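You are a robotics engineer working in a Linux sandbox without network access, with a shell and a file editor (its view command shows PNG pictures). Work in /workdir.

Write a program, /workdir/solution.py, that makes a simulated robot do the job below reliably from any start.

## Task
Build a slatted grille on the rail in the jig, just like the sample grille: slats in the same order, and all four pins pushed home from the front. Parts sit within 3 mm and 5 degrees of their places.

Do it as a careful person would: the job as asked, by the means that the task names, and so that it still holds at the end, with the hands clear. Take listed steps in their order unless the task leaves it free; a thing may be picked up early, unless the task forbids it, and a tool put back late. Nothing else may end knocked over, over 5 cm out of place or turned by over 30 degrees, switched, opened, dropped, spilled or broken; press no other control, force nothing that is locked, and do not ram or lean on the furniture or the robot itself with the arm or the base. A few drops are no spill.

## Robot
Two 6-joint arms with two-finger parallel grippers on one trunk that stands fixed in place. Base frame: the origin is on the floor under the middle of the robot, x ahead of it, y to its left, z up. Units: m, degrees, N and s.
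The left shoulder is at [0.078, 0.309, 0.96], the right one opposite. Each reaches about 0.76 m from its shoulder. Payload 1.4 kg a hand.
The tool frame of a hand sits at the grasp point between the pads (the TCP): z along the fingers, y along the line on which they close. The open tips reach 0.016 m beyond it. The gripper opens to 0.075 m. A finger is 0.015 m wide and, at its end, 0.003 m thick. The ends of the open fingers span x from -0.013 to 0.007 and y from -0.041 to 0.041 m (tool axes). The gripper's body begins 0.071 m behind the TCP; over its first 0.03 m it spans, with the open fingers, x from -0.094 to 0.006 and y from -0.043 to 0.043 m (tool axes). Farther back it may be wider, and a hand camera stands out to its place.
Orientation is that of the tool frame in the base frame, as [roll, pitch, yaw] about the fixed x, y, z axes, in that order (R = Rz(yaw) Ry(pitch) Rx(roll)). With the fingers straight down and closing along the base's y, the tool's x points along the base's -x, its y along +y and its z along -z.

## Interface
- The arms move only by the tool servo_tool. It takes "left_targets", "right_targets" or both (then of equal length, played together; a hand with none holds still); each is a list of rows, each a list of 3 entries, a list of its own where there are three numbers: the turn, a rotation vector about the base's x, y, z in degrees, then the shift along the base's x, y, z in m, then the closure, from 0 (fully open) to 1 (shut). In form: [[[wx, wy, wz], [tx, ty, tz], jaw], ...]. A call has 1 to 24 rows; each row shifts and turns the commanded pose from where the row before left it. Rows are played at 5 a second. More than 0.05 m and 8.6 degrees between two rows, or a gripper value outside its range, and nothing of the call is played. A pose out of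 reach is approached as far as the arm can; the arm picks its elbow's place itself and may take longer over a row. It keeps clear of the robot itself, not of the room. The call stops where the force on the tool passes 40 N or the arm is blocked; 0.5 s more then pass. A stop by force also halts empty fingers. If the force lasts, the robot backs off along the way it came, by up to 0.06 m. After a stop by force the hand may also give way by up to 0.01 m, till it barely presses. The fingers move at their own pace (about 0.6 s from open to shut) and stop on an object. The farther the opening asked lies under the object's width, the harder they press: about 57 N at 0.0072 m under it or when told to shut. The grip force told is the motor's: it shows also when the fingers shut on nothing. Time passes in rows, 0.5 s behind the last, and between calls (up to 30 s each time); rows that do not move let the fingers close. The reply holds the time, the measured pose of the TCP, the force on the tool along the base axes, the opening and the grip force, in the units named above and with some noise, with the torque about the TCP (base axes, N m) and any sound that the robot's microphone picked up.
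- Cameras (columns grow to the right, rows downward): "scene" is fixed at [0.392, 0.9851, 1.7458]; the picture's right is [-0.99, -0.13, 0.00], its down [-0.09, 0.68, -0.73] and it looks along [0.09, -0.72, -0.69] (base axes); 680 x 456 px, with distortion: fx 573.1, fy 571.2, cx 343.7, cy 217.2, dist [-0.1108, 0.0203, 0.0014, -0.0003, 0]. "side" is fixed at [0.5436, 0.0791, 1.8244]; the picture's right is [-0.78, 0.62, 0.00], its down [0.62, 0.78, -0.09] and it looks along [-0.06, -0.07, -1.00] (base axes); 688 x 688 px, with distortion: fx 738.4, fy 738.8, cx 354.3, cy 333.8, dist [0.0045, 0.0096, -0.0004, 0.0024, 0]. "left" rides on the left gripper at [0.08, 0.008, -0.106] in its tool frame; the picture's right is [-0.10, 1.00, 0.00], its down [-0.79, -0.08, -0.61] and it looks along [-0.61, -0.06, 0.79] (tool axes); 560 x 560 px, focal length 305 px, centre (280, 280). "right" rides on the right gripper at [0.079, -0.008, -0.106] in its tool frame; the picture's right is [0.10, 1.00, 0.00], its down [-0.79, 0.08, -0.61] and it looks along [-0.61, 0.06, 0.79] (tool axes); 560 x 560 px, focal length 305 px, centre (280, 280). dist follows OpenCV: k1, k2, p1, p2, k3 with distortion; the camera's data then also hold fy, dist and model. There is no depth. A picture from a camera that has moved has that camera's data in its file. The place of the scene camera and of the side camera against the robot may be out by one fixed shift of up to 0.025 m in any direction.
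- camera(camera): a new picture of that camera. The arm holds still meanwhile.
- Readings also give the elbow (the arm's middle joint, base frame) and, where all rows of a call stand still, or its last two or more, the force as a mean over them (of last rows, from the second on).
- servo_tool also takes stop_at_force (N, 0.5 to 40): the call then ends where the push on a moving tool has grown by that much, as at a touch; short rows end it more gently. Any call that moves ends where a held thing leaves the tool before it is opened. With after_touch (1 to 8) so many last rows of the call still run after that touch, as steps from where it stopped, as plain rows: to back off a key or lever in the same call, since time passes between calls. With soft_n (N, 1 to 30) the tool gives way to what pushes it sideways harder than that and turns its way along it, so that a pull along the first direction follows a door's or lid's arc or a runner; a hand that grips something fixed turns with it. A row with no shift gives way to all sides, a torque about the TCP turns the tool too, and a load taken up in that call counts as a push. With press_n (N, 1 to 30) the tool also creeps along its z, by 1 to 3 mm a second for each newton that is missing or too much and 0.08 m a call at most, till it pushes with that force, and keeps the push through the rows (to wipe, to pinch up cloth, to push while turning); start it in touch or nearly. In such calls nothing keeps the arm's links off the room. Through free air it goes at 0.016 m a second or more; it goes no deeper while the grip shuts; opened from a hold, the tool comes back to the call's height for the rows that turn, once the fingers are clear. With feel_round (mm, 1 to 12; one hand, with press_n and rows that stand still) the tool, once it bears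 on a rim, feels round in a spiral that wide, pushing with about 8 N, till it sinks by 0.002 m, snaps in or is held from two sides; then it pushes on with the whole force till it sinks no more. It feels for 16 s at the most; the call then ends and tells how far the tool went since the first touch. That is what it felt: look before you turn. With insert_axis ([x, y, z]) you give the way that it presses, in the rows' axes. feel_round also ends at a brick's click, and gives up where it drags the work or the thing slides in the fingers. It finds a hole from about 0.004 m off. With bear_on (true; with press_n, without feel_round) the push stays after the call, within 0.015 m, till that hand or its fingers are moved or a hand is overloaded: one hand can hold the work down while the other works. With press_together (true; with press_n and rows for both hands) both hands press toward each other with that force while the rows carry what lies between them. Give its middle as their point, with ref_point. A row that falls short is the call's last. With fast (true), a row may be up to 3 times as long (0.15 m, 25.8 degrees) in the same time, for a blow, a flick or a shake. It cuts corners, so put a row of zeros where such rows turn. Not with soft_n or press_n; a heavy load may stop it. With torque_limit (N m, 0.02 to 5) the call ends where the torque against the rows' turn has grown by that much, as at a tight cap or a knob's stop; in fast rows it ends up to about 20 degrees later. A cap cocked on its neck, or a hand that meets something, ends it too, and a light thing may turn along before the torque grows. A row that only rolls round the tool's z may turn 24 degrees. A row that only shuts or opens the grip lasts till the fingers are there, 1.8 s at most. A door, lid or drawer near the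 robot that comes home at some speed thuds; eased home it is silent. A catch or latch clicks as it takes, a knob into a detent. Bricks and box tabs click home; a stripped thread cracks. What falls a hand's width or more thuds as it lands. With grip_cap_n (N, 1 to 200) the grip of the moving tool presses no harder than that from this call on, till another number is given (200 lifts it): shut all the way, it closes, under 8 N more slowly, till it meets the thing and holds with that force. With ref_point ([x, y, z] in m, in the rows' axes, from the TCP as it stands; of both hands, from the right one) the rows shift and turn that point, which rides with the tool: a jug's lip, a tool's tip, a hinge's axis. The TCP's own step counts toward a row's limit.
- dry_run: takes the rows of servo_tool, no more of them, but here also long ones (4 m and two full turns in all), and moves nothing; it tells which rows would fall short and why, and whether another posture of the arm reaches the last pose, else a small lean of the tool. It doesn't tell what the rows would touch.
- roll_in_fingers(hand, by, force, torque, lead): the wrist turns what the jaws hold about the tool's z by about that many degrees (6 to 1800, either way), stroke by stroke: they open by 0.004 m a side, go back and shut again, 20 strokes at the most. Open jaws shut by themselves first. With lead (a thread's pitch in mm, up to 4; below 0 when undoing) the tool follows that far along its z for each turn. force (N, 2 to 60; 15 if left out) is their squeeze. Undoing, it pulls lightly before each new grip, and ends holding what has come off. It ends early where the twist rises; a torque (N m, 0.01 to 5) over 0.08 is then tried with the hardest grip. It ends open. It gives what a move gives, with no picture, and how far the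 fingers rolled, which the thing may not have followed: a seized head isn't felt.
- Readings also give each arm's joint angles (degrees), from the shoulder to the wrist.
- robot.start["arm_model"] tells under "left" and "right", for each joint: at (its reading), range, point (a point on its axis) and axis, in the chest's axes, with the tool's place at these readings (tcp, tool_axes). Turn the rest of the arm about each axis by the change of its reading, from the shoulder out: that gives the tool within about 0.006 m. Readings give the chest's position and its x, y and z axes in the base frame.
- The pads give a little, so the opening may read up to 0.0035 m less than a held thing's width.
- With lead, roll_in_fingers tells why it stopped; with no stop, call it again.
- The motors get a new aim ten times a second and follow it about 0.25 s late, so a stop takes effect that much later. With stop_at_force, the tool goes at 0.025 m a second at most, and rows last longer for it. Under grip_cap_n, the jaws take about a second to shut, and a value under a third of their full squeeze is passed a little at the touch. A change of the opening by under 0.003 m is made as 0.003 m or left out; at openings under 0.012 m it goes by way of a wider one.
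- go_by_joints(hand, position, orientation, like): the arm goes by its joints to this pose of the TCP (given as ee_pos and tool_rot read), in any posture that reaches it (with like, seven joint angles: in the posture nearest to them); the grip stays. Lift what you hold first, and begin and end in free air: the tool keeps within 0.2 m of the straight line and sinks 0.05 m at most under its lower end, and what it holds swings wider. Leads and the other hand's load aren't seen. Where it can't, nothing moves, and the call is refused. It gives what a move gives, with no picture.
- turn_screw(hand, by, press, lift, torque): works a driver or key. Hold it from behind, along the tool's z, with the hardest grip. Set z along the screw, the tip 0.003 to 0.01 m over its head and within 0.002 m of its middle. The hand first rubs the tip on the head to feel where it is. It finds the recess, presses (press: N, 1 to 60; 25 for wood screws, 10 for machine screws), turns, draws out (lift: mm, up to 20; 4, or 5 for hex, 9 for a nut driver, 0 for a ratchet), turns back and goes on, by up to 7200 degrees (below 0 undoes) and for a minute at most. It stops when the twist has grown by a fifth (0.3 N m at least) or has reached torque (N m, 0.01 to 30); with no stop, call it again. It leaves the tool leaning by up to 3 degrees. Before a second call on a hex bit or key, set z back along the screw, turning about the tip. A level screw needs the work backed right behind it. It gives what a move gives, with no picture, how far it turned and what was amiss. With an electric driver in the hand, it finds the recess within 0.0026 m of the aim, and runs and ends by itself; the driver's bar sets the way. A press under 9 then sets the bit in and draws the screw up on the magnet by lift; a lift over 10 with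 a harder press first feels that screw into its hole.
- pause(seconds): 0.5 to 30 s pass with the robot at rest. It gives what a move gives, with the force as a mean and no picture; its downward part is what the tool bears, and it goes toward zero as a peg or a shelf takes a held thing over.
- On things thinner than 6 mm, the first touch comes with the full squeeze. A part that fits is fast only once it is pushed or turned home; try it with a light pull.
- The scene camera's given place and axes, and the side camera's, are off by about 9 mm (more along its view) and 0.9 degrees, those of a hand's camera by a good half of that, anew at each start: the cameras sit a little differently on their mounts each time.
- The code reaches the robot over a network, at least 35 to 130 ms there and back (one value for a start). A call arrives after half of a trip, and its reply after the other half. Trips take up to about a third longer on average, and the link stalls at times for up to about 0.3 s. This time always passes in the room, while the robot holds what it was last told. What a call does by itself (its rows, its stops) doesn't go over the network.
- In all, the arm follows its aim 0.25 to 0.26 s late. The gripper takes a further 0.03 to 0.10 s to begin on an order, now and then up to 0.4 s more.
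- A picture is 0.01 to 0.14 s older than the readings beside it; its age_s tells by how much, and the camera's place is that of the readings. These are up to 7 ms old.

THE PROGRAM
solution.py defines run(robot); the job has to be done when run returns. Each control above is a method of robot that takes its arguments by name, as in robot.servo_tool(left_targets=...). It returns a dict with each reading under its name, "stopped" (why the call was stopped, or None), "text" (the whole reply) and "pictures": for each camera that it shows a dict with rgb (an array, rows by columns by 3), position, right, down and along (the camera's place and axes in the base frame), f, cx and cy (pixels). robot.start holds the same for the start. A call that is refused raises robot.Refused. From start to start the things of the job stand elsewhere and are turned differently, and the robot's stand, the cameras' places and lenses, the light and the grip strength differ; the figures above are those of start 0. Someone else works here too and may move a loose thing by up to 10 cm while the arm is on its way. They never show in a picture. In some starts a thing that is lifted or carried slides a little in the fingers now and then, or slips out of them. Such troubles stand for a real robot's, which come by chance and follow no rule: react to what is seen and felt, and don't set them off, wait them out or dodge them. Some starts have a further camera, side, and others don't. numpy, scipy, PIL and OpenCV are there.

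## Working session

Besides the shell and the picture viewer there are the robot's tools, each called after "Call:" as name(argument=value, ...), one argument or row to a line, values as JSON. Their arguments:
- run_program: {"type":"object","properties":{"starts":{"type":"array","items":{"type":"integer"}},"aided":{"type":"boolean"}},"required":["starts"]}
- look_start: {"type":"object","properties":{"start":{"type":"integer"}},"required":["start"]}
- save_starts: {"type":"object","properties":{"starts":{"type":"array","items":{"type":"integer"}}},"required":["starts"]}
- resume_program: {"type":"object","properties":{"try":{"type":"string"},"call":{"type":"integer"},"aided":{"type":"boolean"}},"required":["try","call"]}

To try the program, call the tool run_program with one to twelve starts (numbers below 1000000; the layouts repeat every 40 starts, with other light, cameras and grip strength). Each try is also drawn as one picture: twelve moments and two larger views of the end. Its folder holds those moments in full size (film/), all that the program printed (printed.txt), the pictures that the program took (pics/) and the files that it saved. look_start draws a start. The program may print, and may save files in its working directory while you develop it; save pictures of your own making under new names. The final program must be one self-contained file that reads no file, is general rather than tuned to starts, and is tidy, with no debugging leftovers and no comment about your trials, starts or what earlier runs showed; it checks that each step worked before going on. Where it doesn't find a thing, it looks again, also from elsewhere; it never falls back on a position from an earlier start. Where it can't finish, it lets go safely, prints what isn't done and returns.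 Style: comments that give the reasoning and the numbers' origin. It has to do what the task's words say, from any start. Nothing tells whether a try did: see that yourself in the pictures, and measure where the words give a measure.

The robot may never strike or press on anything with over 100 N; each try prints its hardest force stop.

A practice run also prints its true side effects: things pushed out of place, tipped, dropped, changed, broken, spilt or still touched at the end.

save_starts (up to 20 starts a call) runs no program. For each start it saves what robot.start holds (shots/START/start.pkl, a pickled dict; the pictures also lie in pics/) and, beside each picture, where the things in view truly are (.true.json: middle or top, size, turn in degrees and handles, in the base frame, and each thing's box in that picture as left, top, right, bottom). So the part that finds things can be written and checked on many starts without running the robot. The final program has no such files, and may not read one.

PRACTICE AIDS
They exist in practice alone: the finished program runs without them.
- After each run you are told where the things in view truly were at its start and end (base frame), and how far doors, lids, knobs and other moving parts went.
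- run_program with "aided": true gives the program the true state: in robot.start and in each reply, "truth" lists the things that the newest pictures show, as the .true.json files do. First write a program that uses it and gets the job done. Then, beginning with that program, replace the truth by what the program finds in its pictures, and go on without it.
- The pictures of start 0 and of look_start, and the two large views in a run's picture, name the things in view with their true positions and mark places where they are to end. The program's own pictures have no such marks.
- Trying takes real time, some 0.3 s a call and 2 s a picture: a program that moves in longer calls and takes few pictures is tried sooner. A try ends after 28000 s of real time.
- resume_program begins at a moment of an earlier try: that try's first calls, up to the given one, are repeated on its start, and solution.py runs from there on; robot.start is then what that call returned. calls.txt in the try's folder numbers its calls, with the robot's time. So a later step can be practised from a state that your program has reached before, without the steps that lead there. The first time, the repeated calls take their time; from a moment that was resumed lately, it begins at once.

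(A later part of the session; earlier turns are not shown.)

```bash
cd /workdir && cat src/80_grasp.py
```

```text
# ----------------------------------------------------------------------------
# Grasps
# ----------------------------------------------------------------------------

class Grasp:
    """A hold on a part, in the part's frame. The hand comes along the way, tilted about the line
    on which it closes, until its leading corner is at the depth past the part's origin."""

    def __init__(self, kind, way, closing, depth, along, tilt):
        turn = np.transpose([np.cross(closing, way), closing, way]) @ rot(Y * tilt * DEG)
        pad = turn @ PAD
        sideways = Y * along * MM - pad + way * (pad @ way)
        self.tool = pose(sideways + way * (depth - (TIP @ turn.T @ way).max()), turn)
        self.way, self.span = way, norm(girth(kind, self.tool))
        self.cost = (tilt / 40) ** 2 + abs(along) / 80


def girth(kind, tool):
    """The way from one pad to the other through a part, for a pose of the tool on it."""
    if kind is PIN:
        return unit(tool[:3, 1] * (1, 1, 0)) * (12.4 if tool[2, 3] > 0 else 5.6) * MM
    return 2 * kind.half * max((X, -X, Z, -Z), key=lambda face: tool[:3, 1] @ face)


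def bar_grasps(kind, ways, closings, alongs, tilts):
    """The tips go 4 mm past a slat's far face, and 18 mm onto anything deeper."""
    return [Grasp(kind, way, closing, min(abs(kind.half @ way) + 4 * MM, 18 * MM - abs(kind.half @ way)), *rest)
            for way, closing, *rest in itertools.product(ways, closings, alongs, tilts)]


@functools.cache
def fitting_grasps(kind):
    """Grasps from the grille's front, where the hand has room all the way down between the stiles."""
    if kind is PIN:
        return [Grasp(kind, -Z, Y, -1.5 * MM, 0, tilt) for tilt in range(-75, 76, 5)]
    alongs = range(-30, 31, 10) if kind is STILE else (-12, 0, 12)
    return bar_grasps(kind, [X], [Z, -Z], alongs, (-45, -30, -18, -9, 0, 9, 18, 30, 45))


@functools.cache
def passing_grasps(kind):
    """Grasps that leave a bar's middle or a pin's head free for the other hand."""
    if kind is PIN:
        return [Grasp(kind, Z, Y, -6 * MM, 0, tilt) for tilt in (0, 20, -20, 40, -40)]
    alongs, tilts = (-80, -62, -45, 45, 62, 80), range(-50, 51, 10)
    alongs = [along for along in alongs if abs(along) * MM < kind.half[1] - 0.015]
    return bar_grasps(kind, [X], [Z, -Z], alongs, tilts) + bar_grasps(kind, [Z, -Z], [X], alongs, tilts)


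@functools.cache
def meeting_places():
    """Poses of a part before the jig; about one in a hundred suits a given pair of grasps."""
    random, count = np.random.default_rng(0), 80000
    return poses(random.uniform((-0.26, -0.16, 0.05), (-0.06, 0.16, 0.3), (count, 3)),
                 Rotation.random(count, random).as_rotvec())


class Hands(Survey):
    """Picks parts up and passes them from hand to hand."""

    HOVER = 30 * MM   # from where a hand goes straight in, and to where it comes straight out
    SPARE = 16 * MM   # how much wider than a part the fingers open

    def strain(self, arm, q):
        """A cost for postures that reach across the robot or come near the joints' ends;
        infinite beyond the room kept there."""
        room = arm.room(q)
        cost = (2 * self.ROOM / np.maximum(room, self.ROOM)) ** 2 + (q[..., 0] / (60 * DEG)) ** 4
        return np.where(room > self.ROOM, cost, np.inf)

    @staticmethod
    def cramp(arm, space, postures):
        """A cost for an arm that comes near things behind its fingers; infinite under 7 mm."""
        gap = 30 * MM
        for q in postures:
            gap = space.clearance(arm.shapes(q, 0)[2:-1], gap)
            if gap < 7 * MM:
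                return np.inf
        return 30 * MM / gap - 1

    def fittings(self, part, stations, arms, grasps=None):
        """Ways to hold a part so that an arm can lead it through its stations: (cost, arm, grasp,
        the stations turned to suit)."""
        grasps = grasps or fitting_grasps(part.kind)
        found = []
        for arm in arms:
            turned_stations = np.array(stations[arm])[None] @ part.kind.same[:, None]
            space = self.space(arm, alone=True, without=[part])
            for grasp in grasps:
                postures = arm.solve(self.jig.place() @ turned_stations @ grasp.tool)
                costs = grasp.cost + self.strain(arm, postures).max(1)
                if part.kind is PIN:  # to fix its tip, the two cameras must see it from different sides
                    lenses = turned_stations[:, 0, :3, :3] @ unit((grasp.tool @ arm.mount)[:3, 3])
                    costs += 3 * ramp(-arm.side * lenses[:, 1], 0, 1)
                for i in cheapest(costs):
                    cost = costs[i] + self.cramp(arm, space, postures[i])
                    if cost < np.inf and all(arm.clearance(space, q, 2 * MM, grasp.span + 4 * MM) > MM
                                             for q in postures[i]):
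                        found.append((cost, arm, grasp, turned_stations[i]))
                        break
        return sorted(found, key=lambda entry: entry[0])

    def picks(self, part, arm, grasps, skews=((0, 0, 0),), most=1):
        """Ways to pick a part up: (cost, arm, grasp, the tool's pose on the part, the opening).
        A skewed hand (degrees about the part's axes) turns the part to its pads as it shuts."""
        T, space = part.place(), self.space(arm, alone=True, without=[part])
        below = part.parent if part.parent in self.racks + [self.block] else None
        floor = at(below.place(), below.shape.corners)[:, 2].max() if below else at(T, part.shape.corners)[:, 2].min()
        options = [(grasp, same, skew) for grasp in grasps for same in part.kind.same
                   if (T @ same)[2, :3] @ (grasp.tool[:3, 2] if part.kind is PIN else grasp.way) < -0.6
                   for skew in skews]
        if not options:
            return []
        holds = np.array([same @ grasp.tool for grasp, same, _ in options])
        turns = np.array([skew for _, _, skew in options]) * DEG
        pivots = holds[:, :3, 3] * Y
        tools = T @ poses(pivots, turns) @ poses(-pivots, np.zeros(3)) @ holds
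        spans = np.array([grasp.span for grasp, _, _ in options])
        openings = np.minimum(spans + self.SPARE + 0.04 * np.linalg.norm(turns, axis=1), FULL_OPENING)
        lowest = carried(tools, TIP)[..., 2].min(1) - np.abs(tools[:, 2, 1]) * (openings / 2 + 2 * MM)
        tools[:, 2, 3] += np.maximum(0, floor + (MM if below else 0) - lowest)
        postures = arm.solve(np.stack([tools, shifted(tools, Z * self.HOVER)], 1))
        costs = [grasp.cost for grasp, _, _ in options] + self.strain(arm, postures).max(1) \
            + 14 * np.linalg.norm(turns, axis=1)
        found = []
        for i in cheapest(costs)[:300]:
            cost = costs[i] + self.cramp(arm, space, postures[i]) if len(found) < most else np.inf
            if cost < np.inf and arm.clearance(space, postures[i, 1], 0.008, openings[i]) >= 0.008 \
                    and space.clearance(arm.shapes(postures[i, 0], openings[i])[:2], MM, bench=0) > -0.5 * MM:
                found.append((cost, arm, options[i][0], inv(T) @ tools[i], openings[i]))
        return found

    def meeting(self, part, giver, held, grasp, then):
        """Where the giver, holding the part with its tool at held, can offer it to the other
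        hand's grasp: low over the clear bench before the jig, and near the posture that the taker
        goes to then. Gives a cost and the part's pose, or None."""
        taker, opening = self.other(giver), grasp.span + self.SPARE
        hands = Space(hand_shapes(held, norm(girth(part.kind, held)) + self.SPARE))
        close = (5 if part.kind is PIN else 12) * MM
        if hands.clearance(hand_shapes(grasp.tool, opening), close, bench=-1) < close \
                or norm((held - grasp.tool)[:3, 3]) < 0.025:
            return None
        x, y, z = meeting_places()[:, :3, 3].T
        costs = 50 * np.maximum(0, -0.14 - x) + 12 * np.abs(y) + 15 * z
        places, postures = self.jig.place() @ meeting_places(), []
        for arm, tool, away, near in ((giver, held, held[:3, 2], giver.q), (taker, grasp.tool, grasp.way, then)):
            likely = arm.room(arm.angles(places @ tool)) > self.ROOM
            places, costs, postures = places[likely], costs[likely], [q[likely] for q in postures]
            postures.append(arm.solve(places[:, None] @ np.array([tool, shifted(tool, -away * self.HOVER)])))
            costs += self.strain(arm, postures[-1]).max(1) + stride(postures[-1][:, 0], near)
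        space = self.space(giver, alone=True, without=[part])
        for i in cheapest(costs)[:150]:
            if space.clearance([(part.shape, places[i])], 0.02) >= 0.02 and all(
                    arm.clearance(space, q, 0.02, opening) >= 0.02
                    for arm, own in zip((giver, taker), postures) for q in own[i]):
                mine, yours = ([arm.shapes(q, opening) for q in own[i]] for arm, own in zip((giver, taker), postures))
                if all(Space(a).clearance(b, gap) >= gap for a, b, gap in (
                        (mine[0], yours[1], 0.012), (mine[1], yours[0], 0.012), (mine[0][2:], yours[0][2:], 0.012),
                        (mine[0], yours[0][4:], 0.03), (mine[0][4:], yours[0], 0.03))):
                    return costs[i], places[i]
        return None

    def handings(self, part, giver, held, takes):
        """Ways to pass a part on into one of the takes, each a (cost, grasp, posture to go on to)."""
        for (cost, grasp, then), same in itertools.product(takes, part.kind.same):
            found = self.meeting(part, giver, inv(same) @ held, grasp, then)
            if found:
                yield cost + found[0], same, grasp, found[1]

    # --- acting

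    def clasp(self, arm, part):
        """Shuts the hand on a part, which turns flat to the pads. Tells whether it is there."""
        self.grip(arm, 0)
        T = inv(arm.place()) @ part.place()
        through = girth(part.kind, inv(T))
        if abs(arm.width + MM - norm(through)) > 3.2 * MM:
            return False
        nearest = at(T, at(inv(T), TIP.mean(0)) * (Z if part.kind is PIN else Y))
        turn = rotvec(Rotation.align_vectors([Y], [T[:3, :3] @ unit(through)])[0].as_matrix())
        T = shifted(turned(T, turn, nearest), -Y * nearest)
        turns = (3, 8, 1) if part.kind is PIN else (1.5, 1.5, 1)  # a round head pivots easily
        arm.held = part.put(arm.place() @ T, doubt((1.5, 0.3, 1.5), turns, inv(T) @ pose(PAD)), arm)
        return True

    def confirm(self, shots, part, slack):
        """How well the shots show the part, where it was believed to be or else within the slack."""
        def agreement():
            seen = np.array([shot.seen[part] for shot in shots])
            return seen @ [shot.agreement[part] for shot in shots] / (seen.sum() + 0.5)

        if agreement() < 0.75:
            T, scan = part.place(), Scan([self.freeze(shot, without=[part]) for shot in shots])
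            twists = self.random.multivariate_normal(np.zeros(6), slack, 2000)
            tries = T @ poses(twists[:, :3], twists[:, 3:])
            starts = [T, *tries[np.argsort(-scan.outlined(part.shape, tries, 3 * MM))[:5]]]
            T, best, _ = max((polish(shots, part.kind, T, slack / 4) for T in starts), key=lambda fit: fit[1])
            log("  confirm", part.kind.name, round(agreement(), 2), round(best, 2), mmdeg(twist_between(part.place(), T)))  #DBG
            if best > max(0.55, agreement() + 0.15):
                part.put(T, slack / 25, part.parent)
                for shot in shots:
                    self.learn(shot)
        return agreement()

    def check_hold(self, arm, *shots):
        """Measures afresh how the part sits in the fingers, where it may have slid or turned.
        The shots are the other hand's; the hand's own camera sees little of a turn between the pads."""
        part = arm.held
        pads = inv(part.state) @ pose(PAD)
        part.loosen(doubt((1, 0.2, 1), (0.5, 3 if part.kind is PIN else 1, 0.5), pads))
        slack = doubt((6, 0.5, 6), (1, 8, 1), pads)
        if self.confirm([self.look(arm), *map(self.learn, shots)], part, slack) < 0.45:
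            eye = self.view(at(part.place(), part.kind.rough.corners), 0.2, (-0.3, -arm.side, 0.7), 50, of=[part])
            if self.confirm([self.look(eye), self.look(arm)], part, 6 * slack) < 0.35:
                raise Trouble(f"the {part.kind.name} can't be made out in the fingers")

    def hover_over(self, part, arm, tool, opening):
        """Brings the hand over its pose on the part, and looks whether that still lies there."""
        arm.opening = opening
        self.make_way(arm, [arm.solve(part.place() @ tool)])
        self.travel(arm, arm.solve(shifted(part.place() @ tool, Z * self.HOVER)))
        slack = doubt((2, 2, 0.2), (0.5, 0.5, 1), level(part.place()))
        part.loosen(slack)
        if self.confirm([self.look(arm)], part, 4 * slack) < 0.5:
            self.lose(part)

    def pick(self, part, arm, tool, opening):
        self.hover_over(part, arm, tool, opening)
        self.reach(arm, part.place() @ tool)
        caught = self.clasp(arm, part)
        if not caught:
            self.grip(arm, opening)
        self.glide(arm, shifted(arm.aim(), Z * self.HOVER), 5 * MM)
        if not caught:
            self.lose(part)
        self.check_hold(arm)

    def hand_over(self, part, grasp, place):
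        giver = part.parent
        taker, opening = self.other(giver), grasp.span + self.SPARE
        before = shifted(grasp.tool, -grasp.way * self.HOVER)
        self.park(taker)
        self.travel(giver, giver.solve(place @ inv(part.state)))
        taker.opening = opening
        self.travel(taker, taker.solve(part.place() @ before))
        self.settle(taker, part.place() @ before)
        self.check_hold(giver, self.shoot(taker))
        self.reach(taker, part.place() @ grasp.tool)
        if not self.clasp(taker, part):
            self.grip(taker, opening)
            self.glide(taker, part.place() @ before)
            raise Trouble(f"the {taker.name} hand missed the {part.kind.name}")
        self.let_go(giver, self.SPARE)
        self.check_hold(taker, self.shoot(giver))

    def let_go(self, arm, spare, way=None):
        """Opens the fingers by the spare width and draws the hand back."""
        arm.held = None
        self.grip(arm, arm.width + spare)
        self.glide(arm, shifted(arm.aim(), -(arm.aim()[:3, 2] if way is None else way) * self.HOVER), 6 * MM)

    def fingertips(self, spot, way, count):
        """Many poses of a shut hand that points roughly along the way, with the leading corner of
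        its tip at the spot. Gives them and their slants from the way."""
        tools = poses(spot, Rotation.random(count, self.random).as_rotvec())
        tools = tools[tools[:, :3, 2] @ way > 0.35]
        corner = np.clip(4 * tools[:, :3, 0] @ way, -1, 1)
        tools = tools @ poses(np.outer(corner, TIP[1] - TIP[0]) / 2 - TIP.mean(0), np.zeros(3))
        return tools, np.arccos(tools[:, :3, 2] @ way)

    @staticmethod
    def remoteness(arm, part, places):
        """How far off a bar's better end is for a grasp. Across the arm's way it needs a hand that
        points straight down, which reaches 0.11 m less far than one at 45 degrees."""
        ends = (carried(places, np.outer((1, -1), Y) * (part.kind.half[1] - 0.02)) - arm.root[:3, 3]) * (1, 1, 0)
        across = np.abs(np.cross(unit(ends), places[:, None, :3, 1])[..., 2])
        return (np.linalg.norm(ends, axis=2) + 0.11 * across).min(1)

    def drags(self, part, arm):
        """Ways to put shut fingers beside a bar's end, or over its far edge, and to drag that end
        over the bench: (cost, arm, the tool's first and last pose, the bar's last pose)."""
        T, corners = part.place(), at(part.place(), part.shape.corners)
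        tools, slant = self.fingertips(np.zeros(3), -Z, 250000)
        along, heading, length, raised, behind = self.random.uniform(
            (-1, -np.pi, 0.04, 0, 0.01), (1, np.pi, 0.12, 1, 0.03), (len(tools), 5)).T
        along = np.sign(along) * (part.kind.half[1] - 0.02) - 0.025 * along
        way, across = np.c_[np.cos(heading), np.sin(heading), 0 * heading], unit(np.cross(T[:3, 1], Z))
        ahead = np.outer(np.sign(way @ across), across)
        grab, half = at(T, np.outer(along, Y)), np.ptp(corners @ across) / 2
        tools[:, :3, 3] += (grab - ahead * (half + behind[:, None])) * (1, 1, 0) + Z * (corners[:, 2].min() + 5 * MM)
        likely = (np.abs(way @ across) > 0.75) & (arm.room(arm.angles(tools)) > 0)
        tools, slant, along, length, raised, way, ahead, grab = (
            a[likely] for a in (tools, slant, along, length, raised, way, ahead, grab))
        fingers = carried(tools, np.vstack([shape.solids[0].probes for shape in FINGERS.values()]))
        over = np.einsum("hnj,hj->hn", fingers - grab[:, None], ahead) > -half
        lift = np.max(over * (corners[:, 2].max() - fingers[..., 2]), 1)
        tools[:, 2, 3] += lift
        # The hand gets steeper as it goes, and the bar turns about its centre of percussion.
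        tips, pull = carried(tools, TIP).mean(1), way * length[:, None]
        lasts = poses(tips + pull, 0.5 * raised[:, None] * np.cross(tools[:, :3, 2], -Z)) \
            @ poses(-tips, np.zeros(3)) @ tools
        lever = np.outer(along + part.kind.half[1] ** 2 / 3 / along, T[:3, 1])
        places = poses(grab + pull, np.cross(unit(lever), unit(lever + pull))) @ poses(-grab, np.zeros(3)) @ T
        path = np.stack([tools, lasts, shifted(tools, Z * self.HOVER), shifted(lasts, Z * self.HOVER)], 1)
        postures = arm.solve(path)
        costs = self.remoteness(arm, part, places) / 0.015 + (lift / 0.01) ** 2 + slant + self.strain(arm, postures).max(1) / 2
        space = self.space(arm, alone=True, without=[part])
        for i in cheapest(costs)[:4000]:
            if space.clearance([(part.shape, place) for place in between(T, places[i], (1, 0.6))], 0.015, 0) >= 0.015 \
                    and all(space.clearance(arm.shapes(q, 0)[:2], 0.008, 0) >= 0.008
                            and space.clearance(arm.shapes(q, 0)[2:-1], 0.01) >= 0.01
                            for q in (*postures[i], postures[i, :2].mean(0))):
                yield costs[i], arm, tools[i], lasts[i], places[i]

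    def draw_near(self, part):
        """Swings a bar that can't be grasped as it lies. Dragged by an end, it slides round before
        it can tip over."""
        options = [] if part.parent or part.kind is PIN else [
            drag for arm in self.arms for drag in itertools.islice(self.drags(part, arm), 1)]
        if not options:
            raise Trouble(f"no way to pick up the {part.kind.name}")
        cost, arm, first, last, place = min(options, key=lambda option: option[0])
        log("DRAG", arm.name, first[:3, 2].round(2), first[:3, 3].round(3), last[:3, 3].round(3), place[:3, 3].round(3), place[:2, 1].round(2))  #DBG
        first, last, place = inv(part.place()) @ np.array([first, last, place])
        self.hover_over(part, arm, first, 0)
        first, last, place = part.place() @ np.array([first, last, place])
        self.settle(arm, shifted(first, 3 * MM * Z))
        self.glide(arm, shifted(first, -3 * MM * Z), 2 * MM)
        self.glide(arm, shifted(last, -3 * MM * Z), 4 * MM)
        self.glide(arm, shifted(between(last, first, [0.06])[0], Z * self.HOVER))
        part.put(place, doubt(0, 0)).known = False
        self.find_again(part)
        if not part.known:
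            self.lose(part)

    def put_down(self, part):
        """Lays a held part on the clear bench before the jig."""
        arm, count = part.parent, 400
        spots = poses(self.random.uniform((-0.19, -0.1, 3 * MM), (-0.07, 0.1, 3 * MM), (count, 3)),
                      np.outer(self.random.uniform(-np.pi, np.pi, count), Z))
        rests = [pose(17 * MM * Z)] if part.kind is PIN else [
            rest @ side for rest in part.kind.rests for side in (UPRIGHT, UPSIDE_DOWN)]
        places = np.vstack([self.jig.place() @ spots @ rest for rest in rests])
        tools = places @ inv(part.state)
        postures = arm.solve(np.stack([tools, shifted(tools, Z * self.HOVER)], 1))
        space = self.space(arm, alone=True)
        for i in cheapest(self.strain(arm, postures).max(1) + 3 * tools[:, 2, 2]):
            *shapes, _ = arm.shapes(postures[i, 0], arm.width + self.SPARE)
            if space.clearance(shapes[:2] + [(part.shape, places[i])], 0.02, bench=0) >= 0.02 \
                    and space.clearance(shapes[2:], 0.01) >= 0.01:
                self.travel(arm, postures[i, 1])
                self.glide(arm, tools[i], 4 * MM)
                part.put(places[i], doubt(0, 0)).known = False  # it may topple as the fingers open
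                return self.let_go(arm, self.SPARE, -Z)
        raise Trouble(f"no room to put down the {part.kind.name}")

    def best_pick(self, part, fittings):
        """A pick in a fitting grasp, or else in one from which the part can be passed on, or None."""
        options = [(cost + pick[0], *pick[1:]) for cost, arm, grasp, _ in fittings
                   for pick in self.picks(part, arm, [grasp])]
        if part.kind is PIN and not options:
            options = [pick for arm in self.arms for pick in self.picks(part, arm, fitting_grasps(PIN))]
        if options or part.kind is PIN:
            return min(options, key=lambda pick: pick[0], default=None)
        # A rack's slot lets a slat rock, but not turn.
        skews = [(0, y, z) for y in range(-20, 21, 10) for z in range(-30, 31, 15)] if part.parent is None \
            else [(0, y, 0) for y in range(-14, 15, 7)]
        picks = [pick for arm in self.arms for pick in self.picks(part, arm, passing_grasps(part.kind), skews, 12)]
        return next((pick for pick in sorted(picks, key=lambda pick: pick[0])
                     if any(self.handings(part, pick[1], pick[2].tool, self.takes(fittings, pick[1])[:8]))), None)

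    def take_up(self, part, fittings):
        for _ in range(4):
            best = self.best_pick(part, fittings)
            if best:
                cost, arm, _, tool, opening = best
                log("PICK", part.kind.name, arm.name, round(cost, 1), mmdeg(twist_between(np.eye(4), tool)), (arm.solve(part.place() @ tool) / DEG).round())  #DBG
                return self.pick(part, arm, tool, opening)
            self.draw_near(part)
        raise Trouble(f"the {part.kind.name} stays out of reach")

    def well_held(self, part, stations, limit):
        """Tells whether the hand, as it holds the part now, can lead it through the stations at a cost
        under the limit."""
        usual, same = min(itertools.product(fitting_grasps(part.kind), part.kind.same),
                          key=lambda pair: apart(inv(part.state @ pair[1]), pair[0].tool))
        actual = copy.copy(usual)
        actual.tool = inv(part.state @ same)
        if actual.tool[:3, 1] @ usual.tool[:3, 1] > 0.9 and norm((actual.tool - usual.tool)[:3, 3]) < 0.015:
            for cost, _, _, turned_stations in self.fittings(part, stations, [part.parent], [actual]):
                if cost < limit:
                    part.rename(same @ inv(turned_stations[0]) @ stations[part.parent][0])
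                    return True
        return False

    def fetch(self, part, stations):
        """Gets the part into a hand that can lead it through the stations."""
        fittings = self.fittings(part, stations, self.arms)
        limit = min((cost for cost, *_ in fittings), default=0) + 2.5  # beyond, passing it on is better
        fittings = [fitting for fitting in fittings if fitting[0] < limit]
        if part.parent not in self.arms:
            self.take_up(part, fittings)
        for _ in range(4):
            if self.well_held(part, stations, limit + 1):
                return
            self.pass_on(part, self.takes(fittings, part.parent))
        raise Trouble(f"no good hold on the {part.kind.name}")

    def takes(self, fittings, giver):
        return [(cost, grasp, arm.solve(self.jig.place() @ stations[0] @ grasp.tool))
                for cost, arm, grasp, stations in fittings if arm is not giver]

    def pass_on(self, part, takes):
        """Hands the part over into one of the takes, or else into a grasp to hand it back from."""
        giver = part.parent
        others = [(grasp.cost, grasp, Arm.EASY) for grasp in passing_grasps(part.kind) if grasp.cost < 1.2]
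        for choice in (takes, others):
            options = list(itertools.islice(self.handings(part, giver, inv(part.state), choice), 8))
            if options:
                cost, same, grasp, place = min(options, key=lambda option: option[0])
                part.rename(same)
                log("PASS", round(cost, 1), place[:3, 3].round(2), place[:3, 1].round(1), grasp.tool[:3, 2].round(1), round(grasp.tool[1, 3] / MM), (giver.solve(place @ inv(part.state)) / DEG).round(), (self.other(giver).solve(place @ grasp.tool) / DEG).round())  #DBG
                return self.hand_over(part, grasp, place)
        raise Trouble(f"no way to pass the {part.kind.name} to the other hand")


def cheapest(costs):
    """The numbers of the finite costs, from the least up."""
    return np.argsort(costs)[:np.isfinite(costs).sum()]
```

```bash
cd /workdir && cat src/85_build.py
```

```text
# ----------------------------------------------------------------------------
# Building the grille. Places are poses on the jig, and spots are points there in mm.
# ----------------------------------------------------------------------------

STILE_TOP = RAIL_TOP + 2 * SHOULDER
GROOVE_Y = 82  # the grooves' bottoms, flush with the tenons' inner faces


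def moved(T, mm):
    return shifted(T, np.multiply(mm, MM))


def stile_place(side):
    return moved(spin(X, 90 * side), (0, side * STILE_Y, RAIL_TOP + SHOULDER))


def slat_place(kind, side, first, second, beyond=-1):
    """A slat with its ends' lower corners at two heights. The first end is on the given side, and
    that far beyond its groove's bottom."""
    T = moved(spin(X, np.arcsin((first - second) * MM / (2 * kind.half[1])) / DEG), Z * (first + second) / 2)
    T = T @ pose(Z * kind.half[2])
    return spin(Z, 90 - 90 * side) @ moved(T, Y * (GROOVE_Y + beyond - at(T, kind.shape.corners)[:, 1].max() / MM))


def rail_place(side, first, second):
    """The top rail with the mouths of its mortises at two heights, the first on the given side."""
    T = moved(spin(X, side * np.arcsin((first - second) / (2 * JOINT_Y)) / DEG), Z * (first + second) / 2)
    return T @ pose(Z * RAIL.half[2])


def pin_place(side, height):
    return moved(spin(Y, -90), (-9, side * JOINT_Y, height))


def backs(part):
    """The spots at which a part is pushed home, and the way of that push."""
    middle = part.home[:3, 3] / MM
    if part.kind is PIN:
        return middle - [9 * X], X
    top = at(part.home, part.shape.corners)[:, 2].max() / MM
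    sides = {STILE: [np.sign(middle[1]) * JOINT_Y], RAIL: [80, -80]}.get(part.kind, [55, -55])
    return np.array([(0, y, top) for y in sides]), -Z


class Builder(Hands):
    # A peck, row by row: the tip's depth in a hole (mm), and the share of the force behind it.
    PECK = np.array([-2, -5, -7, -7, -7, -6, -4.5, -3, -2, -1, 0, 1, 2, 2, 2, 2, 2, 2])
    PRESS = np.r_[np.zeros(12), 0.25, 0.5, 0.75, 1, 1, 1]

    def spot(self, mm):
        return at(self.jig.place(), np.multiply(mm, MM))

    def tool_for(self, part, place):
        return self.jig.place() @ np.array(place) @ inv(part.state)

    def miss(self, part, place, spots, host=None):
        """How far (mm) those bits of the part that should be at the spots are from there.
        The spots are on the jig, or else they move with a part that is built in."""
        base = host.place() @ inv(host.home) if host else self.jig.place()
        return at(inv(base) @ part.place() @ inv(place), np.multiply(spots, MM)) / MM - spots

    def stand(self, lean=0.0, sway=0.0):
        """What is built stands straight till it is touched. Then it may lean back on its loose
        joints, and sway about that (both in degrees): to and fro, with a twist, and sideways."""
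        built, ways = [part for part in self.parts if part.built], []
        for part in built:
            part.put(self.jig.place() @ turned(part.home, Y * lean * DEG, Z * RAIL_TOP * MM), doubt(0.7, 0.3), self.jig)
            side, height = part.home[1, 3] / (JOINT_Y * MM), max(0, part.home[2, 3] - RAIL_TOP * MM)
            twists = [np.r_[height * X, Y], np.r_[side * height * X, side * Y - height / (JOINT_Y * MM) * Z],
                      np.r_[height * Y, -abs(side) * X] / 2]
            ways.append(adjoint(level(part.home)) @ np.transpose(twists) * sway * DEG)
        if built:
            self.belief.loosen(np.ravel([part.index for part in built]), np.vstack(ways) @ np.vstack(ways).T)

    def bring(self, part, stations, watched):
        """Fetches the part and carries it to the first of its hand's stations. The other hand's
        camera goes to watch some spots from its side, and both cameras measure where the part is."""
        for _ in range(3):
            self.fetch(part, stations)
            arm, other, hold = part.parent, self.other(part.parent), part.state
            postures = arm.solve(self.tool_for(part, stations[arm]))
            self.make_way(arm, postures)
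            self.travel(arm, postures[0])
            toward = (-1 if part.kind is PIN else -0.3, other.side, 0.8)
            self.view(self.spot(watched), 0.16, toward, 20, [other], [part], postures)
            self.check_hold(arm, self.shoot(other))
            if apart(hold, part.state) < 8 * MM:
                return
        raise Trouble(f"the {part.kind.name} keeps sliding in the fingers")

    def lead(self, part, place, step=4, shake=0.3):
        self.glide(part.parent, self.tool_for(part, place), step * MM, shake)

    def bear(self, part, places, spot, force, shares, shake=0.35):
        """Leads the part through places, or holds it at one, while it pushes at the spot with
        shares of the force."""
        arm = part.parent
        tools = np.broadcast_to(self.tool_for(part, places), (len(shares), 4, 4))
        self.slide(arm, tools, shake, np.outer(shares, arm.leaning(self.spot(spot), force)))

    def check_touch(self, part, leans=(0,)):
        """Measures a held part and the frame that it touches, which may have any of the leans."""
        def agreement(lean):
            self.stand(lean, 0.5)
            fit = Fit(self.belief, [shot], self.bodies())
            fit.undo()
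            log("   lean", lean, round(fit.overall(self.bodies()), 2))  #DBG
            return fit.overall(self.bodies())

        shot = self.shoot(self.other(part.parent))
        shot.frozen, shot.scenery = None, shot.robot
        self.stand(max(leans, key=agreement) if len(leans) > 1 else leans[0], 0.6)
        self.check_hold(part.parent, shot)

    def seek(self, part, touch, spot, force, axes, pivot=None):
        """Works a tip of the part into its hole. At the place touch, the tip is in the hole's
        mouth, at the spot. The arm is good to 2 mm or so and a hole takes the tip from 1 mm off,
        so the tip pecks about along two axes till it sinks. A pivot is an end that is in already."""
        way, axes, offset = unit(force), np.array(axes), np.zeros(3)

        def displaced(mm):
            if pivot is None:
                return moved(touch, mm)
            turn = np.cross(np.subtract(spot, pivot), mm) / norm(np.subtract(spot, pivot)) ** 2
            return moved(turned(touch, turn, np.multiply(pivot, MM)), Y * mm)

        depths = self.PECK + 4 * way[0] * self.PRESS  # straight ahead, the arm is too stiff to sink by the force
        if pivot is None:
            self.settle(part.parent, self.tool_for(part, displaced(depths.min() * way)))
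        for peck in range(24):
            # A sunflower's pattern: the golden angle, and equal areas out to 2 mm.
            aim = 0.6 * np.sqrt(peck % 12) * np.array([np.cos(2.4 * peck), np.sin(2.4 * peck)]) @ axes
            first = 0 if peck else 4
            self.bear(part, [displaced(aim + offset + way * mm) for mm in depths[first:]], spot, force,
                      self.PRESS[first:])
            miss = self.miss(part, touch, spot)
            log("  PECK", peck, aim.round(1), offset.round(1), miss.round(1))  #DBG
            if miss @ way > 5 or peck % 4 == 3:
                self.bear(part, displaced(way * min(miss @ way - 1, 8)), spot, way, [0.6, 0.3, 0.3], 0)
                self.check_touch(part)
                miss = self.miss(part, touch, spot)
                log("  SEEN", miss.round(1))  #DBG
                if pivot is not None and abs(self.miss(part, touch, pivot)[0]) > 7:
                    break
                if miss @ way > 2.5 and norm(np.cross(miss, way)) < 6:
                    return
            else:
                offset = np.clip(offset + 0.5 * axes @ (aim - miss) @ axes, -4, 4)
        raise Trouble(f"the {part.kind.name} didn't go in")

    def thread(self, pin, touch, mouth):
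        """Works a pin into the top rail, from the place where it touches the hole's mouth. The loose
        frame leans back at a fifth of a newton, so no push tells the rim from the hole. The pin tips
        the frame back and rubs about; where it meets the hole, the frame falls forward onto it."""
        rail, rows, depth = next(part for part in self.parts if part.kind is RAIL), np.arange(46), 0
        for attempt in range(8):
            if depth < 2.5:
                self.settle(pin.parent, self.tool_for(pin, moved(touch, -6 * X)))
                self.check_touch(pin)
                log("  AIM", self.miss(pin, touch, mouth).round(1), self.miss(pin, touch, mouth, rail).round(1))  #DBG
                aim, depth = moved(touch, self.miss(rail, rail.home, mouth)), -4
                self.settle(pin.parent, self.tool_for(pin, moved(aim, depth * X)))
            ahead = np.interp(rows, (0, 8, 30, 40), np.maximum(depth, (-4, 5, 9, 13)))
            radius, angle = np.interp(rows, (8, 28, 36, 45), (0, 2.5, 2.5, 0)), 0.6 * rows + 2.4 * attempt
            path = np.c_[ahead, radius * np.cos(angle), radius * np.sin(angle)]
            self.slide(pin.parent, self.tool_for(pin, [moved(aim, mm) for mm in path]), 0.55)
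            self.check_touch(pin, np.arange(0, 4.1, 0.8))
            miss = self.miss(pin, touch, mouth, rail)
            log("  RUB", attempt, self.miss(pin, touch, mouth).round(1), miss.round(1), pins(self))  #DBG
            depth = miss[0] if norm(miss[1:]) < 6 else 0
            if depth > 8:
                return self.lead(pin, moved(aim, depth * X), 2, 0)
        raise Trouble("the pin didn't go in")

    def sink(self, part, place, spots, force, enough):
        """Leads a part that has found its way in on to a place, and works it there if it sticks."""
        way = unit(force)
        for effort in (1, 2, 4):
            self.lead(part, place, 7)
            self.bear(part, place, np.mean(spots, 0), effort * force, [0.4, 0.8, 1, 1, 1, 1, 0.5, 0, 0], 0.2 + 0.15 * effort)
            log("  SINK", effort, self.miss(part, place, spots).round(1).tolist())  #DBG
            if np.min(self.miss(part, place, spots) @ way) > -enough:
                return
            self.check_touch(part)
        raise Trouble(f"the {part.kind.name} sticks")

    def leave(self, part, spare):
        """Lets go of a part, draws the hand out to the front, and sees the part home."""
        arm, part.built = part.parent, True
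        self.let_go(arm, spare * MM, X)
        self.grip(arm, 0)
        if arm.width > self.EMPTY:
            arm.held, part.built = part, False
            raise Trouble(f"the {part.kind.name} came out with the hand")
        self.see_home(part, always=part.kind is PIN)

    def proud(self, part):
        """Measures how far (mm) the backs of a part in the grille still have to go."""
        spots, way = backs(part)
        slack = doubt(0.7 + 1.8 * np.abs(way), 3 if part.kind is PIN else 1, level(part.home))
        for toward in (None, (-1, 0.8, 0.5), (-1, -0.8, 0.5))[not part.known:]:
            eyes = [self.view(self.spot(spots), 0.16, toward, 25, of=[part])] if toward else self.arms
            self.stand()
            part.put(self.jig.place() @ moved(part.home, -way), slack, self.jig)
            agreement = self.confirm([self.look(eye) for eye in eyes], part, 6 * slack)
            miss = self.miss(part, part.home, spots)
            log("  PROUD", part.kind.name, round(agreement, 2), miss.round(1).tolist())  #DBG
            if agreement > 0.5 and np.abs(np.cross(miss, way)).max() < 4:
                return -miss @ way
        self.lose(part)

    def see_home(self, part, always=False):
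        """Pushes a part until it is seen to be home: lightly for the last millimetres, since the
        joints are loose, and harder only while it is beyond the 3 mm that the task allows."""
        (spots, way), part.built = backs(part), True
        for force, enough in ((3, -np.inf if always else 1.8), (5, 2), (10, 2.8), (20, 3), (None, 3)):
            proud = self.proud(part)
            if proud.max() < enough:
                log("SET", part.kind.name)  #DBG
                return
            if force:
                self.push(part, spots[proud.argmax()], force * way, max(0, proud.max()))
        raise Stuck(f"the {part.kind.name} won't go home")

    def push(self, part, spot, force, proud):
        """Pushes with shut fingertips on a part in the grille, which stands proud (mm) of the spot."""
        way = unit(force)
        tools, slant = self.fingertips(self.spot(spot - way * (proud + 6)), way, 20000)
        options = []
        for arm in self.arms:
            space = self.space(arm, alone=True)
            postures = arm.solve(np.stack([tools, shifted(tools, -way * self.HOVER / 2)], 1))
            costs = (slant / (20 * DEG)) ** 2 + self.strain(arm, postures).max(1) + 4 * stride(postures[:, 1], arm.q)
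            options += itertools.islice(
                ((costs[i], arm, tools[i]) for i in cheapest(costs)
                 if arm.clearance(space, postures[i, 0], 2 * MM, 0) >= 2 * MM
                 and all(space.clearance(arm.shapes(q, 0)[2:-1], 0.015) >= 0.015 for q in postures[i])), 1)
        if not options:
            raise Trouble(f"no way to push the {part.kind.name}")
        cost, arm, tool = min(options, key=lambda option: option[0])
        log("PUSH", arm.name, round(cost, 1), tool[:3, 2].round(2), (arm.solve(tool) / DEG).round())  #DBG
        give = max(0, spot[2] - RAIL_TOP) * 0.7 / TENON * way[0]  # the tenons have 0.7 mm of play
        before, home = shifted(tool, -way * self.HOVER / 2), moved(tool, way * (proud + 7 + give))
        arm.opening = 0
        self.make_way(arm, [arm.solve(tool)])
        self.travel(arm, arm.solve(before))
        self.look(arm)
        self.settle(arm, tool)
        self.glide(arm, home, 2 * MM, 0.3)
        self.slide(arm, [home] * 9, 0, np.outer([0.3, 0.6, 1, 1, 1, 1, 0.5, 0, 0], arm.leaning(self.spot(spot), force)))
        log("  PUSHED", ((arm.place() - home)[:3, 3] / MM).round(1))  #DBG
        self.glide(arm, tool, 2 * MM)  # slowly, so that the frame doesn't fall forward
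        self.glide(arm, before)

    # --- the parts

    def set_stile(self, part):
        side = np.sign(part.home[1, 3])
        touch, mouth = moved(part.home, Z * TENON), np.array([0, side * JOINT_Y, RAIL_TOP])
        self.bring(part, dict.fromkeys(self.arms, [moved(touch, (0, -side * 18, 14)), touch, part.home]),
                   mouth + np.outer((0, 60, 120, 180), Z))
        self.seek(part, touch, mouth, -2.5 * Z, (X, Y))
        self.sink(part, part.home, [mouth], -4 * Z, 4)
        self.leave(part, 16)

    def set_slat(self, part):
        """A slat is only 2 mm shorter than the gap between the tenons, so it goes in aslant: first
        the end on the watching camera's side, along that tenon's face, and then the other."""
        stack = (part.home[2, 3] - part.kind.half[2]) / MM
        top, low = STILE_TOP, max(STILE_TOP - 35, stack + 4)
        heights = (top + 32, top + 70, -4), (low, top + 25), (stack + 10, stack + 10)
        self.bring(part, {arm: [slat_place(part.kind, -arm.side, *ends) for ends in heights] for arm in self.arms},
                   [(0, y, top + z) for y in (-78, 78) for z in (0, 25)])
        side = -part.parent.side
        place, first, second = functools.partial(slat_place, part.kind, side), side * 78 * Y, -side * 79 * Y
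        self.lead(part, place(top + 12, top + 43, -4), 6)
        self.seek(part, place(top, top + 31, 2), first + top * Z, -2 * Z, (X, 0 * Y))
        self.lead(part, place(low, top + 25, 2))
        self.lead(part, place(low, top + 9, 2))
        self.seek(part, place(low, top, 0), second + top * Z, -2 * Z, (X, Y), first + low * Z)
        self.lead(part, place(low, low))
        # The lower finger is 3 mm thick; the slat drops by that when it is let go.
        self.sink(part, place(stack + 2, stack + 2), backs(part)[0], -Z, 5)
        self.leave(part, 5)

    def set_rail(self, part):
        """Like a slat, the rail goes on one end after the other."""
        tips = STILE_TOP + TENON
        heights = (tips + 20, tips + 30), (STILE_TOP + 8, STILE_TOP + 8)
        self.bring(part, {arm: [rail_place(-arm.side, *ends) for ends in heights] for arm in self.arms},
                   [(0, y, tips + z) for y in (-JOINT_Y, JOINT_Y) for z in (-15, 35)])
        side = -part.parent.side
        first, second = (np.array([0, end * JOINT_Y, tips]) for end in (side, -side))
        self.seek(part, rail_place(side, tips, tips + 12), first, -2.5 * Z, (X, Y))
        self.seek(part, rail_place(side, tips - 8, tips), second, -2.5 * Z, (X, Y), first - 8 * Z)
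        self.sink(part, moved(part.home, 3 * Z), backs(part)[0], -2 * Z, 6)
        self.leave(part, 5)

    def set_pin(self, part):
        """The fingers that hold a pin's head meet the rail before that does, so it is let go short
        of home and pushed the rest of the way."""
        mouth = part.home[:3, 3] / MM
        outside, touch, inside, short = (moved(part.home, -mm * X) for mm in (40, 17, 6, 3))
        self.bring(part, dict.fromkeys(self.arms, [outside, inside]), mouth - np.outer((0, 25, 45), X))
        if mouth[2] > RAIL_TOP:
            self.thread(part, touch, mouth)
        else:
            self.seek(part, touch, mouth, 1.5 * X, (Y, Z))
            self.sink(part, short, [mouth], 2 * X, 5)
            self.lead(part, short, 2, 0)
        self.leave(part, 8)


# ----------------------------------------------------------------------------
# The job
# ----------------------------------------------------------------------------

class Job(Builder):
    TRIES = 8

    def persist(self, step, *details):
        """Does a step, and after a trouble does it again."""
        for attempt in range(self.TRIES):
            try:
                if attempt:
                    self.back_out(attempt % 2 == 0)
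                return step(*details)
            except (Trouble, self.robot.Refused) as trouble:
                log("TROUBLE", trouble, ">".join(f.name for f in traceback.extract_tb(trouble.__traceback__)[-4:]))  #DBG
                checkpoint(self, "trouble")  #DBG
                if isinstance(trouble, Stuck) or attempt == self.TRIES - 1:
                    raise Trouble(trouble) from None

    def back_out(self, afresh):
        """Draws the hands straight away from the grille. Afresh, they put down what they hold."""
        grille = Space([(body.shape, body.place()) for body in self.bodies() if body.built or body is self.jig])
        for arm in self.arms:
            part = arm.held
            shapes = [(part.shape, part.place())] if part else arm.shapes(arm.q, arm.width)[:2]
            way = Z if part and part.kind is not PIN else -X
            far = next((far for far in np.arange(0, 0.25, 0.01) if grille.clearance(
                [(shape, shifted(T, way * far)) for shape, T in shapes], 0.012, bench=0) >= 0.012), 0)
            if far:
                self.glide(arm, shifted(arm.aim(), way * far), 5 * MM, 0.3)
            if part and afresh:
                self.put_down(part)

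    def add(self, kind, home, step):
        """Builds in a part of a kind. One that is lost and isn't on the bench may have fallen into place."""
        self.stand()
        if self.missing(kind):
            self.find_again(self.missing(kind)[0])
        stock = [part for part in self.parts if part.kind is kind and (part.home is home or not part.built)]
        # Of the others, what is held comes first, then what lies about, then what is nearest the robot.
        part = min(stock, key=lambda part: (not part.built, part.known, part.parent not in self.arms,
                                            part.parent in self.fixtures, part.place()[0, 3]))
        part.home = home
        (step if part.known and not part.built else self.see_home)(part)
        checkpoint(self, "part")  #DBG

    def check_pin(self, pin):
        """Pushing one pin may have worked another one out."""
        self.view(self.spot(backs(pin)[0]), 0.14, (-0.5, -np.sign(pin.home[1, 3]), 0.5), 30, of=[pin])
        self.see_home(pin)

    def build(self):
        self.persist(self.find_fixtures)
        order = self.persist(self.read_sample)
        self.order = order  #DBG
        self.persist(self.find_parts)
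        checkpoint(self, "survey")  #DBG
        self.assemble(order)

    def assemble(self, order):
        stacks = RAIL_TOP + np.cumsum([0] + [SLAT_WIDTH[material] for material in order])
        steps = [(STILE, stile_place(side), self.set_stile) for side in (1, -1)]
        steps += [(SLATS[material], slat_place(SLATS[material], 1, stack, stack), self.set_slat)
                  for material, stack in zip(order, stacks)]
        steps += [(RAIL, rail_place(1, STILE_TOP, STILE_TOP), self.set_rail)]
        # The upper pins go first, since they rock the frame.
        steps += [(PIN, pin_place(side, height), self.set_pin)
                  for height in (STILE_TOP + HOLE_DEPTH, RAIL_TOP - HOLE_DEPTH) for side in (1, -1)]
        steps = steps[sum(part.built for part in self.parts):]  #DBG
        for step in steps:
            self.persist(self.add, *step)
        for part in sorted(self.parts, key=lambda part: -part.home[2, 3]):
            if part.kind is PIN:
                self.persist(self.check_pin, part)

    def clear_away(self):
        self.back_out(afresh=True)
        for arm in self.arms:
            self.travel(arm, arm.parked)


def run(robot):
    job = Job(robot)
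    try:
        job.build()
        print("The grille is built.")
    except Trouble as trouble:
        undone = [part.kind.name for part in job.parts if not part.built]
        print(f"Not finished: {trouble}. Not built in: {', '.join(undone) or 'nothing else'}.")
    try:
        job.persist(job.clear_away)
    except Trouble as trouble:
        print(f"The hands are not clear: {trouble}.")
```

```bash
cd /workdir && cat dev/lib.py && cat dev/dbg.py && ls runs/030_start122 | head -30
```

```text
import glob,types,numpy as np,cv2,pickle,os,sys
def source(): return ''.join(open(f).read() for f in sorted(glob.glob('/workdir/src/*.py')))+open('/workdir/dev/dbg.py').read()
_p=f'/tmp/sol_dev.py'; open(_p,'w').write(source())
S=types.ModuleType('S'); sys.modules['S']=S; exec(compile(source(),_p,'exec'),S.__dict__)
def tile(ims,cols,out='/workdir/dev/a.png'):
    ims=list(ims)
    while len(ims)%cols: ims.append(np.zeros_like(ims[0]))
    cv2.imwrite(out,np.vstack([np.hstack(ims[i:i+cols]) for i in range(0,len(ims),cols)]))
class Done(Exception): pass
class Replay:
    "hands out a run's pictures in order, whatever is asked"
    Refused=RuntimeError
    def __init__(s,run):
        s.dir='/workdir/runs/'+run; s.start,s.rec=pickle.load(open(s.dir+'/rec.pkl','rb')); s.i=0
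        F=sorted((f for f in glob.glob(s.dir+'/pics/*.png') if '/000_' not in f),key=lambda f:int(os.path.basename(f).split('_')[0])); s.files=dict(zip([r[0] for r in s.rec if r[1]=='camera'][::-1],F[::-1]))
        d='/tmp/rp/'+run; os.makedirs(d,exist_ok=True); os.chdir(d); S._LOG[0]=None
    def shots(s,c,first=0,last=10**9):
        for n,name,k,r in s.rec:
            if not first<n<=last: continue
            S.CALLS[0]=n
            if name=='camera':
                cam=k['camera']; s.now={'pictures':{cam:dict(r['pictures'][cam],rgb=cv2.imread(s.files[n])[:,:,::-1])}}
                yield c.shoot(c.arms[cam=='right'])
            else: c.take(r)
    def camera(s,camera): return s.now
def wire(shot,scene,sc=3,col=(0,255,0)):
    im=cv2.resize(np.ascontiguousarray(np.asarray(shot.raw,np.uint8)[:,:,::-1]),None,fx=sc,fy=sc,interpolation=cv2.INTER_CUBIC)
    im=(255*(im/255.)**.7).astype(np.uint8)
    for sh,T in scene:
        for so in sh.solids:
            p=S.at(T,so.probes); p=p[p[:,2]>.02]
            for u in shot.project(p): cv2.circle(im,tuple(int(k) for k in np.clip(((u+.5)*sc-.5)*16,-1e6,1e6)),20,col,-1,cv2.LINE_AA,4)
    return im
def crop(im,u,h):
    im=np.pad(im,((h,h),(h,h),(0,0))); x,y=np.clip(np.int_(u),0,im.shape[0]-2*h); return im[y:y+2*h,x:x+2*h][::-1,::-1]
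class Again(Replay):
    "hands out all of a run's replies in order"
    def next(s):
        if s.i>=len(s.rec): raise Done
        n,name,k,r=s.rec[s.i]; s.i+=1; S.CALLS[0]=n
        if name=='camera': cam=k['camera']; return {'pictures':{cam:dict(r['pictures'][cam],rgb=cv2.imread(s.files[n])[:,:,::-1])}}
        return r
    def camera(s,**k): return s.next()
    def servo_tool(s,**k): return s.next()
def at_cp(run,n):
    class B: Refused=RuntimeError
    os.chdir('/tmp'); return S.resume(S.Job,B(),run,n)


# ---- development helpers
import pickle, time, os, traceback
np.set_printoptions(precision=4, suppress=True, linewidth=200)
_LOG = [None]; CALLS = [0]; _T0 = time.time()
def log(*a):
    if _LOG[0] is None: _LOG[0] = open('out.txt', 'w')
    print(f'[{CALLS[0]}]', *a, file=_LOG[0], flush=True)
def mmdeg(t): return np.r_[t[:3] / MM, t[3:] / DEG].round(1)
def log_move(r, arm, n):
    T = arm.read_pose(r)
    log(' mv', arm.name[0], n, f"t={r['time_s']:.0f}", 'err', ((T - arm.command)[:3, 3] / MM).round(1), 'J', ((arm.q - arm.angles(arm.command)) / DEG * 100).round().astype(int),
        'F', r[arm.name + '_wrist_force'], 'w', round(arm.width / MM, 1), r[arm.name + '_grasp_force'], r['stopped'] or '', [l[:150] for l in r['text'].splitlines() if not l.startswith(('time_s', 'left_', 'right_', 'chest')) and 'joints allow' not in l] or '')
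def draw(shot, name):
    E, off, _, tr = shot.debug; sc = 2
    im = cv2.resize(np.ascontiguousarray(np.asarray(shot.raw, np.uint8)[:, :, ::-1]), None, fx=sc, fy=sc, interpolation=cv2.INTER_CUBIC)
    for u, t in zip(E.pixel + off[:, None] * E.across, tr):
        cv2.circle(im, tuple(int(k) for k in np.clip(((u + .5) * sc - .5) * 16, -1e6, 1e6).round()), 14, (0, 255, 0) if t > .4 else (255, 0, 255), -1, cv2.LINE_AA, 4)
    cv2.imwrite(name, im[::-1, ::-1], [cv2.IMWRITE_JPEG_QUALITY, 80])
def log_shot(c, shot, fit):
    nm = lambda t: ''.join(w[:2] for w in t.kind.name.split()) if hasattr(t, 'kind') else 'F'
    new = shot.place(); ch = fit.change; fit.undo(); old = shot.place(); fit.apply(ch); F = pose([0, 0, .15])
    log(' pic', shot.arm.name[0], 'cam', mmdeg(twist_between(old @ F, new @ F)), ' '.join(f'{nm(t)}:{shot.agreement[t]:.2f}' for t in shot.seen if shot.seen[t] > 3))
    draw(shot, f'o{CALLS[0]:04d}.jpg'); __import__('gc').collect()
class Counted:
    def __init__(s, robot): s.robot = robot; s.start = robot.start; s.Refused = robot.Refused; s.rec = []
    def __getattr__(s, name):
        def call(**k):
            CALLS[0] += 1; r = getattr(s.robot, name)(**k)
            s.rec.append((CALLS[0], name, k, {a: ({n: {x: y for x, y in p.items() if x != 'rgb'} for n, p in b.items()} if a == 'pictures' else b) for a, b in r.items()}))
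            if r.get('truth'): s.truth = r['truth']
            return r
        return call
def checkpoint(c, tag):
    "what resume() needs; the parents are kept as numbers"
    M = c.belief.members; num = lambda m: None if m is None else M.index(m)
    st = [{k: (num(v) if k in ('parent', 'held') else v) for k, v in vars(m).items() if k not in ('belief', 'kind', 'shape')} for m in M]
    extra = {k: v for k, v in vars(c).items() if k in ('order', 'done')}
    pickle.dump((st, c.belief.cov, extra), open(f'cp{CALLS[0]}.pkl', 'wb')); log('CHECKPOINT', tag)
def resume(cls, robot, run, n):
    robot.start = pickle.load(open(f'/workdir/runs/{run}/rec.pkl', 'rb'))[0]; c = cls(robot)
    st, c.belief.cov, extra = pickle.load(open(f'/workdir/runs/{run}/cp{n}.pkl', 'rb')); M = c.belief.members
    for m, d in zip(M, st): vars(m).update({k: (None if v is None else M[v]) if k in ('parent', 'held') else v for k, v in d.items()})
    for a in c.arms: a.opening = float(a.opening)
    vars(c).update(extra); CALLS[0] = n
    for r in c.racks: r.shape = BARE_RACK
    c.fence_in(); return c
def dev(main):
    def run(robot):
        robot = Counted(robot)
        try: main(robot)
        except Exception: log(traceback.format_exc()); print(traceback.format_exc()[-120:])
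        log('real', round(time.time() - _T0), 'cpu', round(time.process_time()), 'MB', __import__('resource').getrusage(0).ru_maxrss // 1000, 'began', time.strftime('%H:%M', time.gmtime(_T0)))
        pickle.dump((robot.start, robot.rec), open('rec.pkl', 'wb'))
    return run
def check(c, truth):
    "compare with the true places (after removing the common shift)"
    D = []
    for t in truth:
        k = [b for b in c.bodies() if b.kind.name.split()[-1] == t['name'].split()[-1] and ('slat' not in t['name'] or b.kind.name == t['name'])]
        D.append(min([b.place()[:3, 3] - t['centre'] for b in k] or [np.ones(3)], key=norm))
    D = np.array(D)[:, :2]; m = np.median(D, 0)
    return (m / MM).round(1), [(t['name'], (d / MM).round()) for t, d in zip(truth, D - m) if norm(d) > 6 * MM]
def pins(c): return [(t['centre'], t.get('tilt')) for t in getattr(c.robot, '__dict__', {}).get('truth', []) if 'pin' in t['name'] or 'top' in t['name']]
calls.txt
cp50.pkl
cp74.pkl
cp99.pkl
film
film.png
o0001.jpg
o0002.jpg
o0004.jpg
o0006.jpg
o0008.jpg
o0010.jpg
o0012.jpg
o0014.jpg
o0016.jpg
o0018.jpg
o0020.jpg
o0022.jpg
o0024.jpg
o0026.jpg
o0028.jpg
o0030.jpg
o0032.jpg
o0034.jpg
o0036.jpg
o0038.jpg
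o0040.jpg
o0042.jpg
o0044.jpg
o0046.jpg
```

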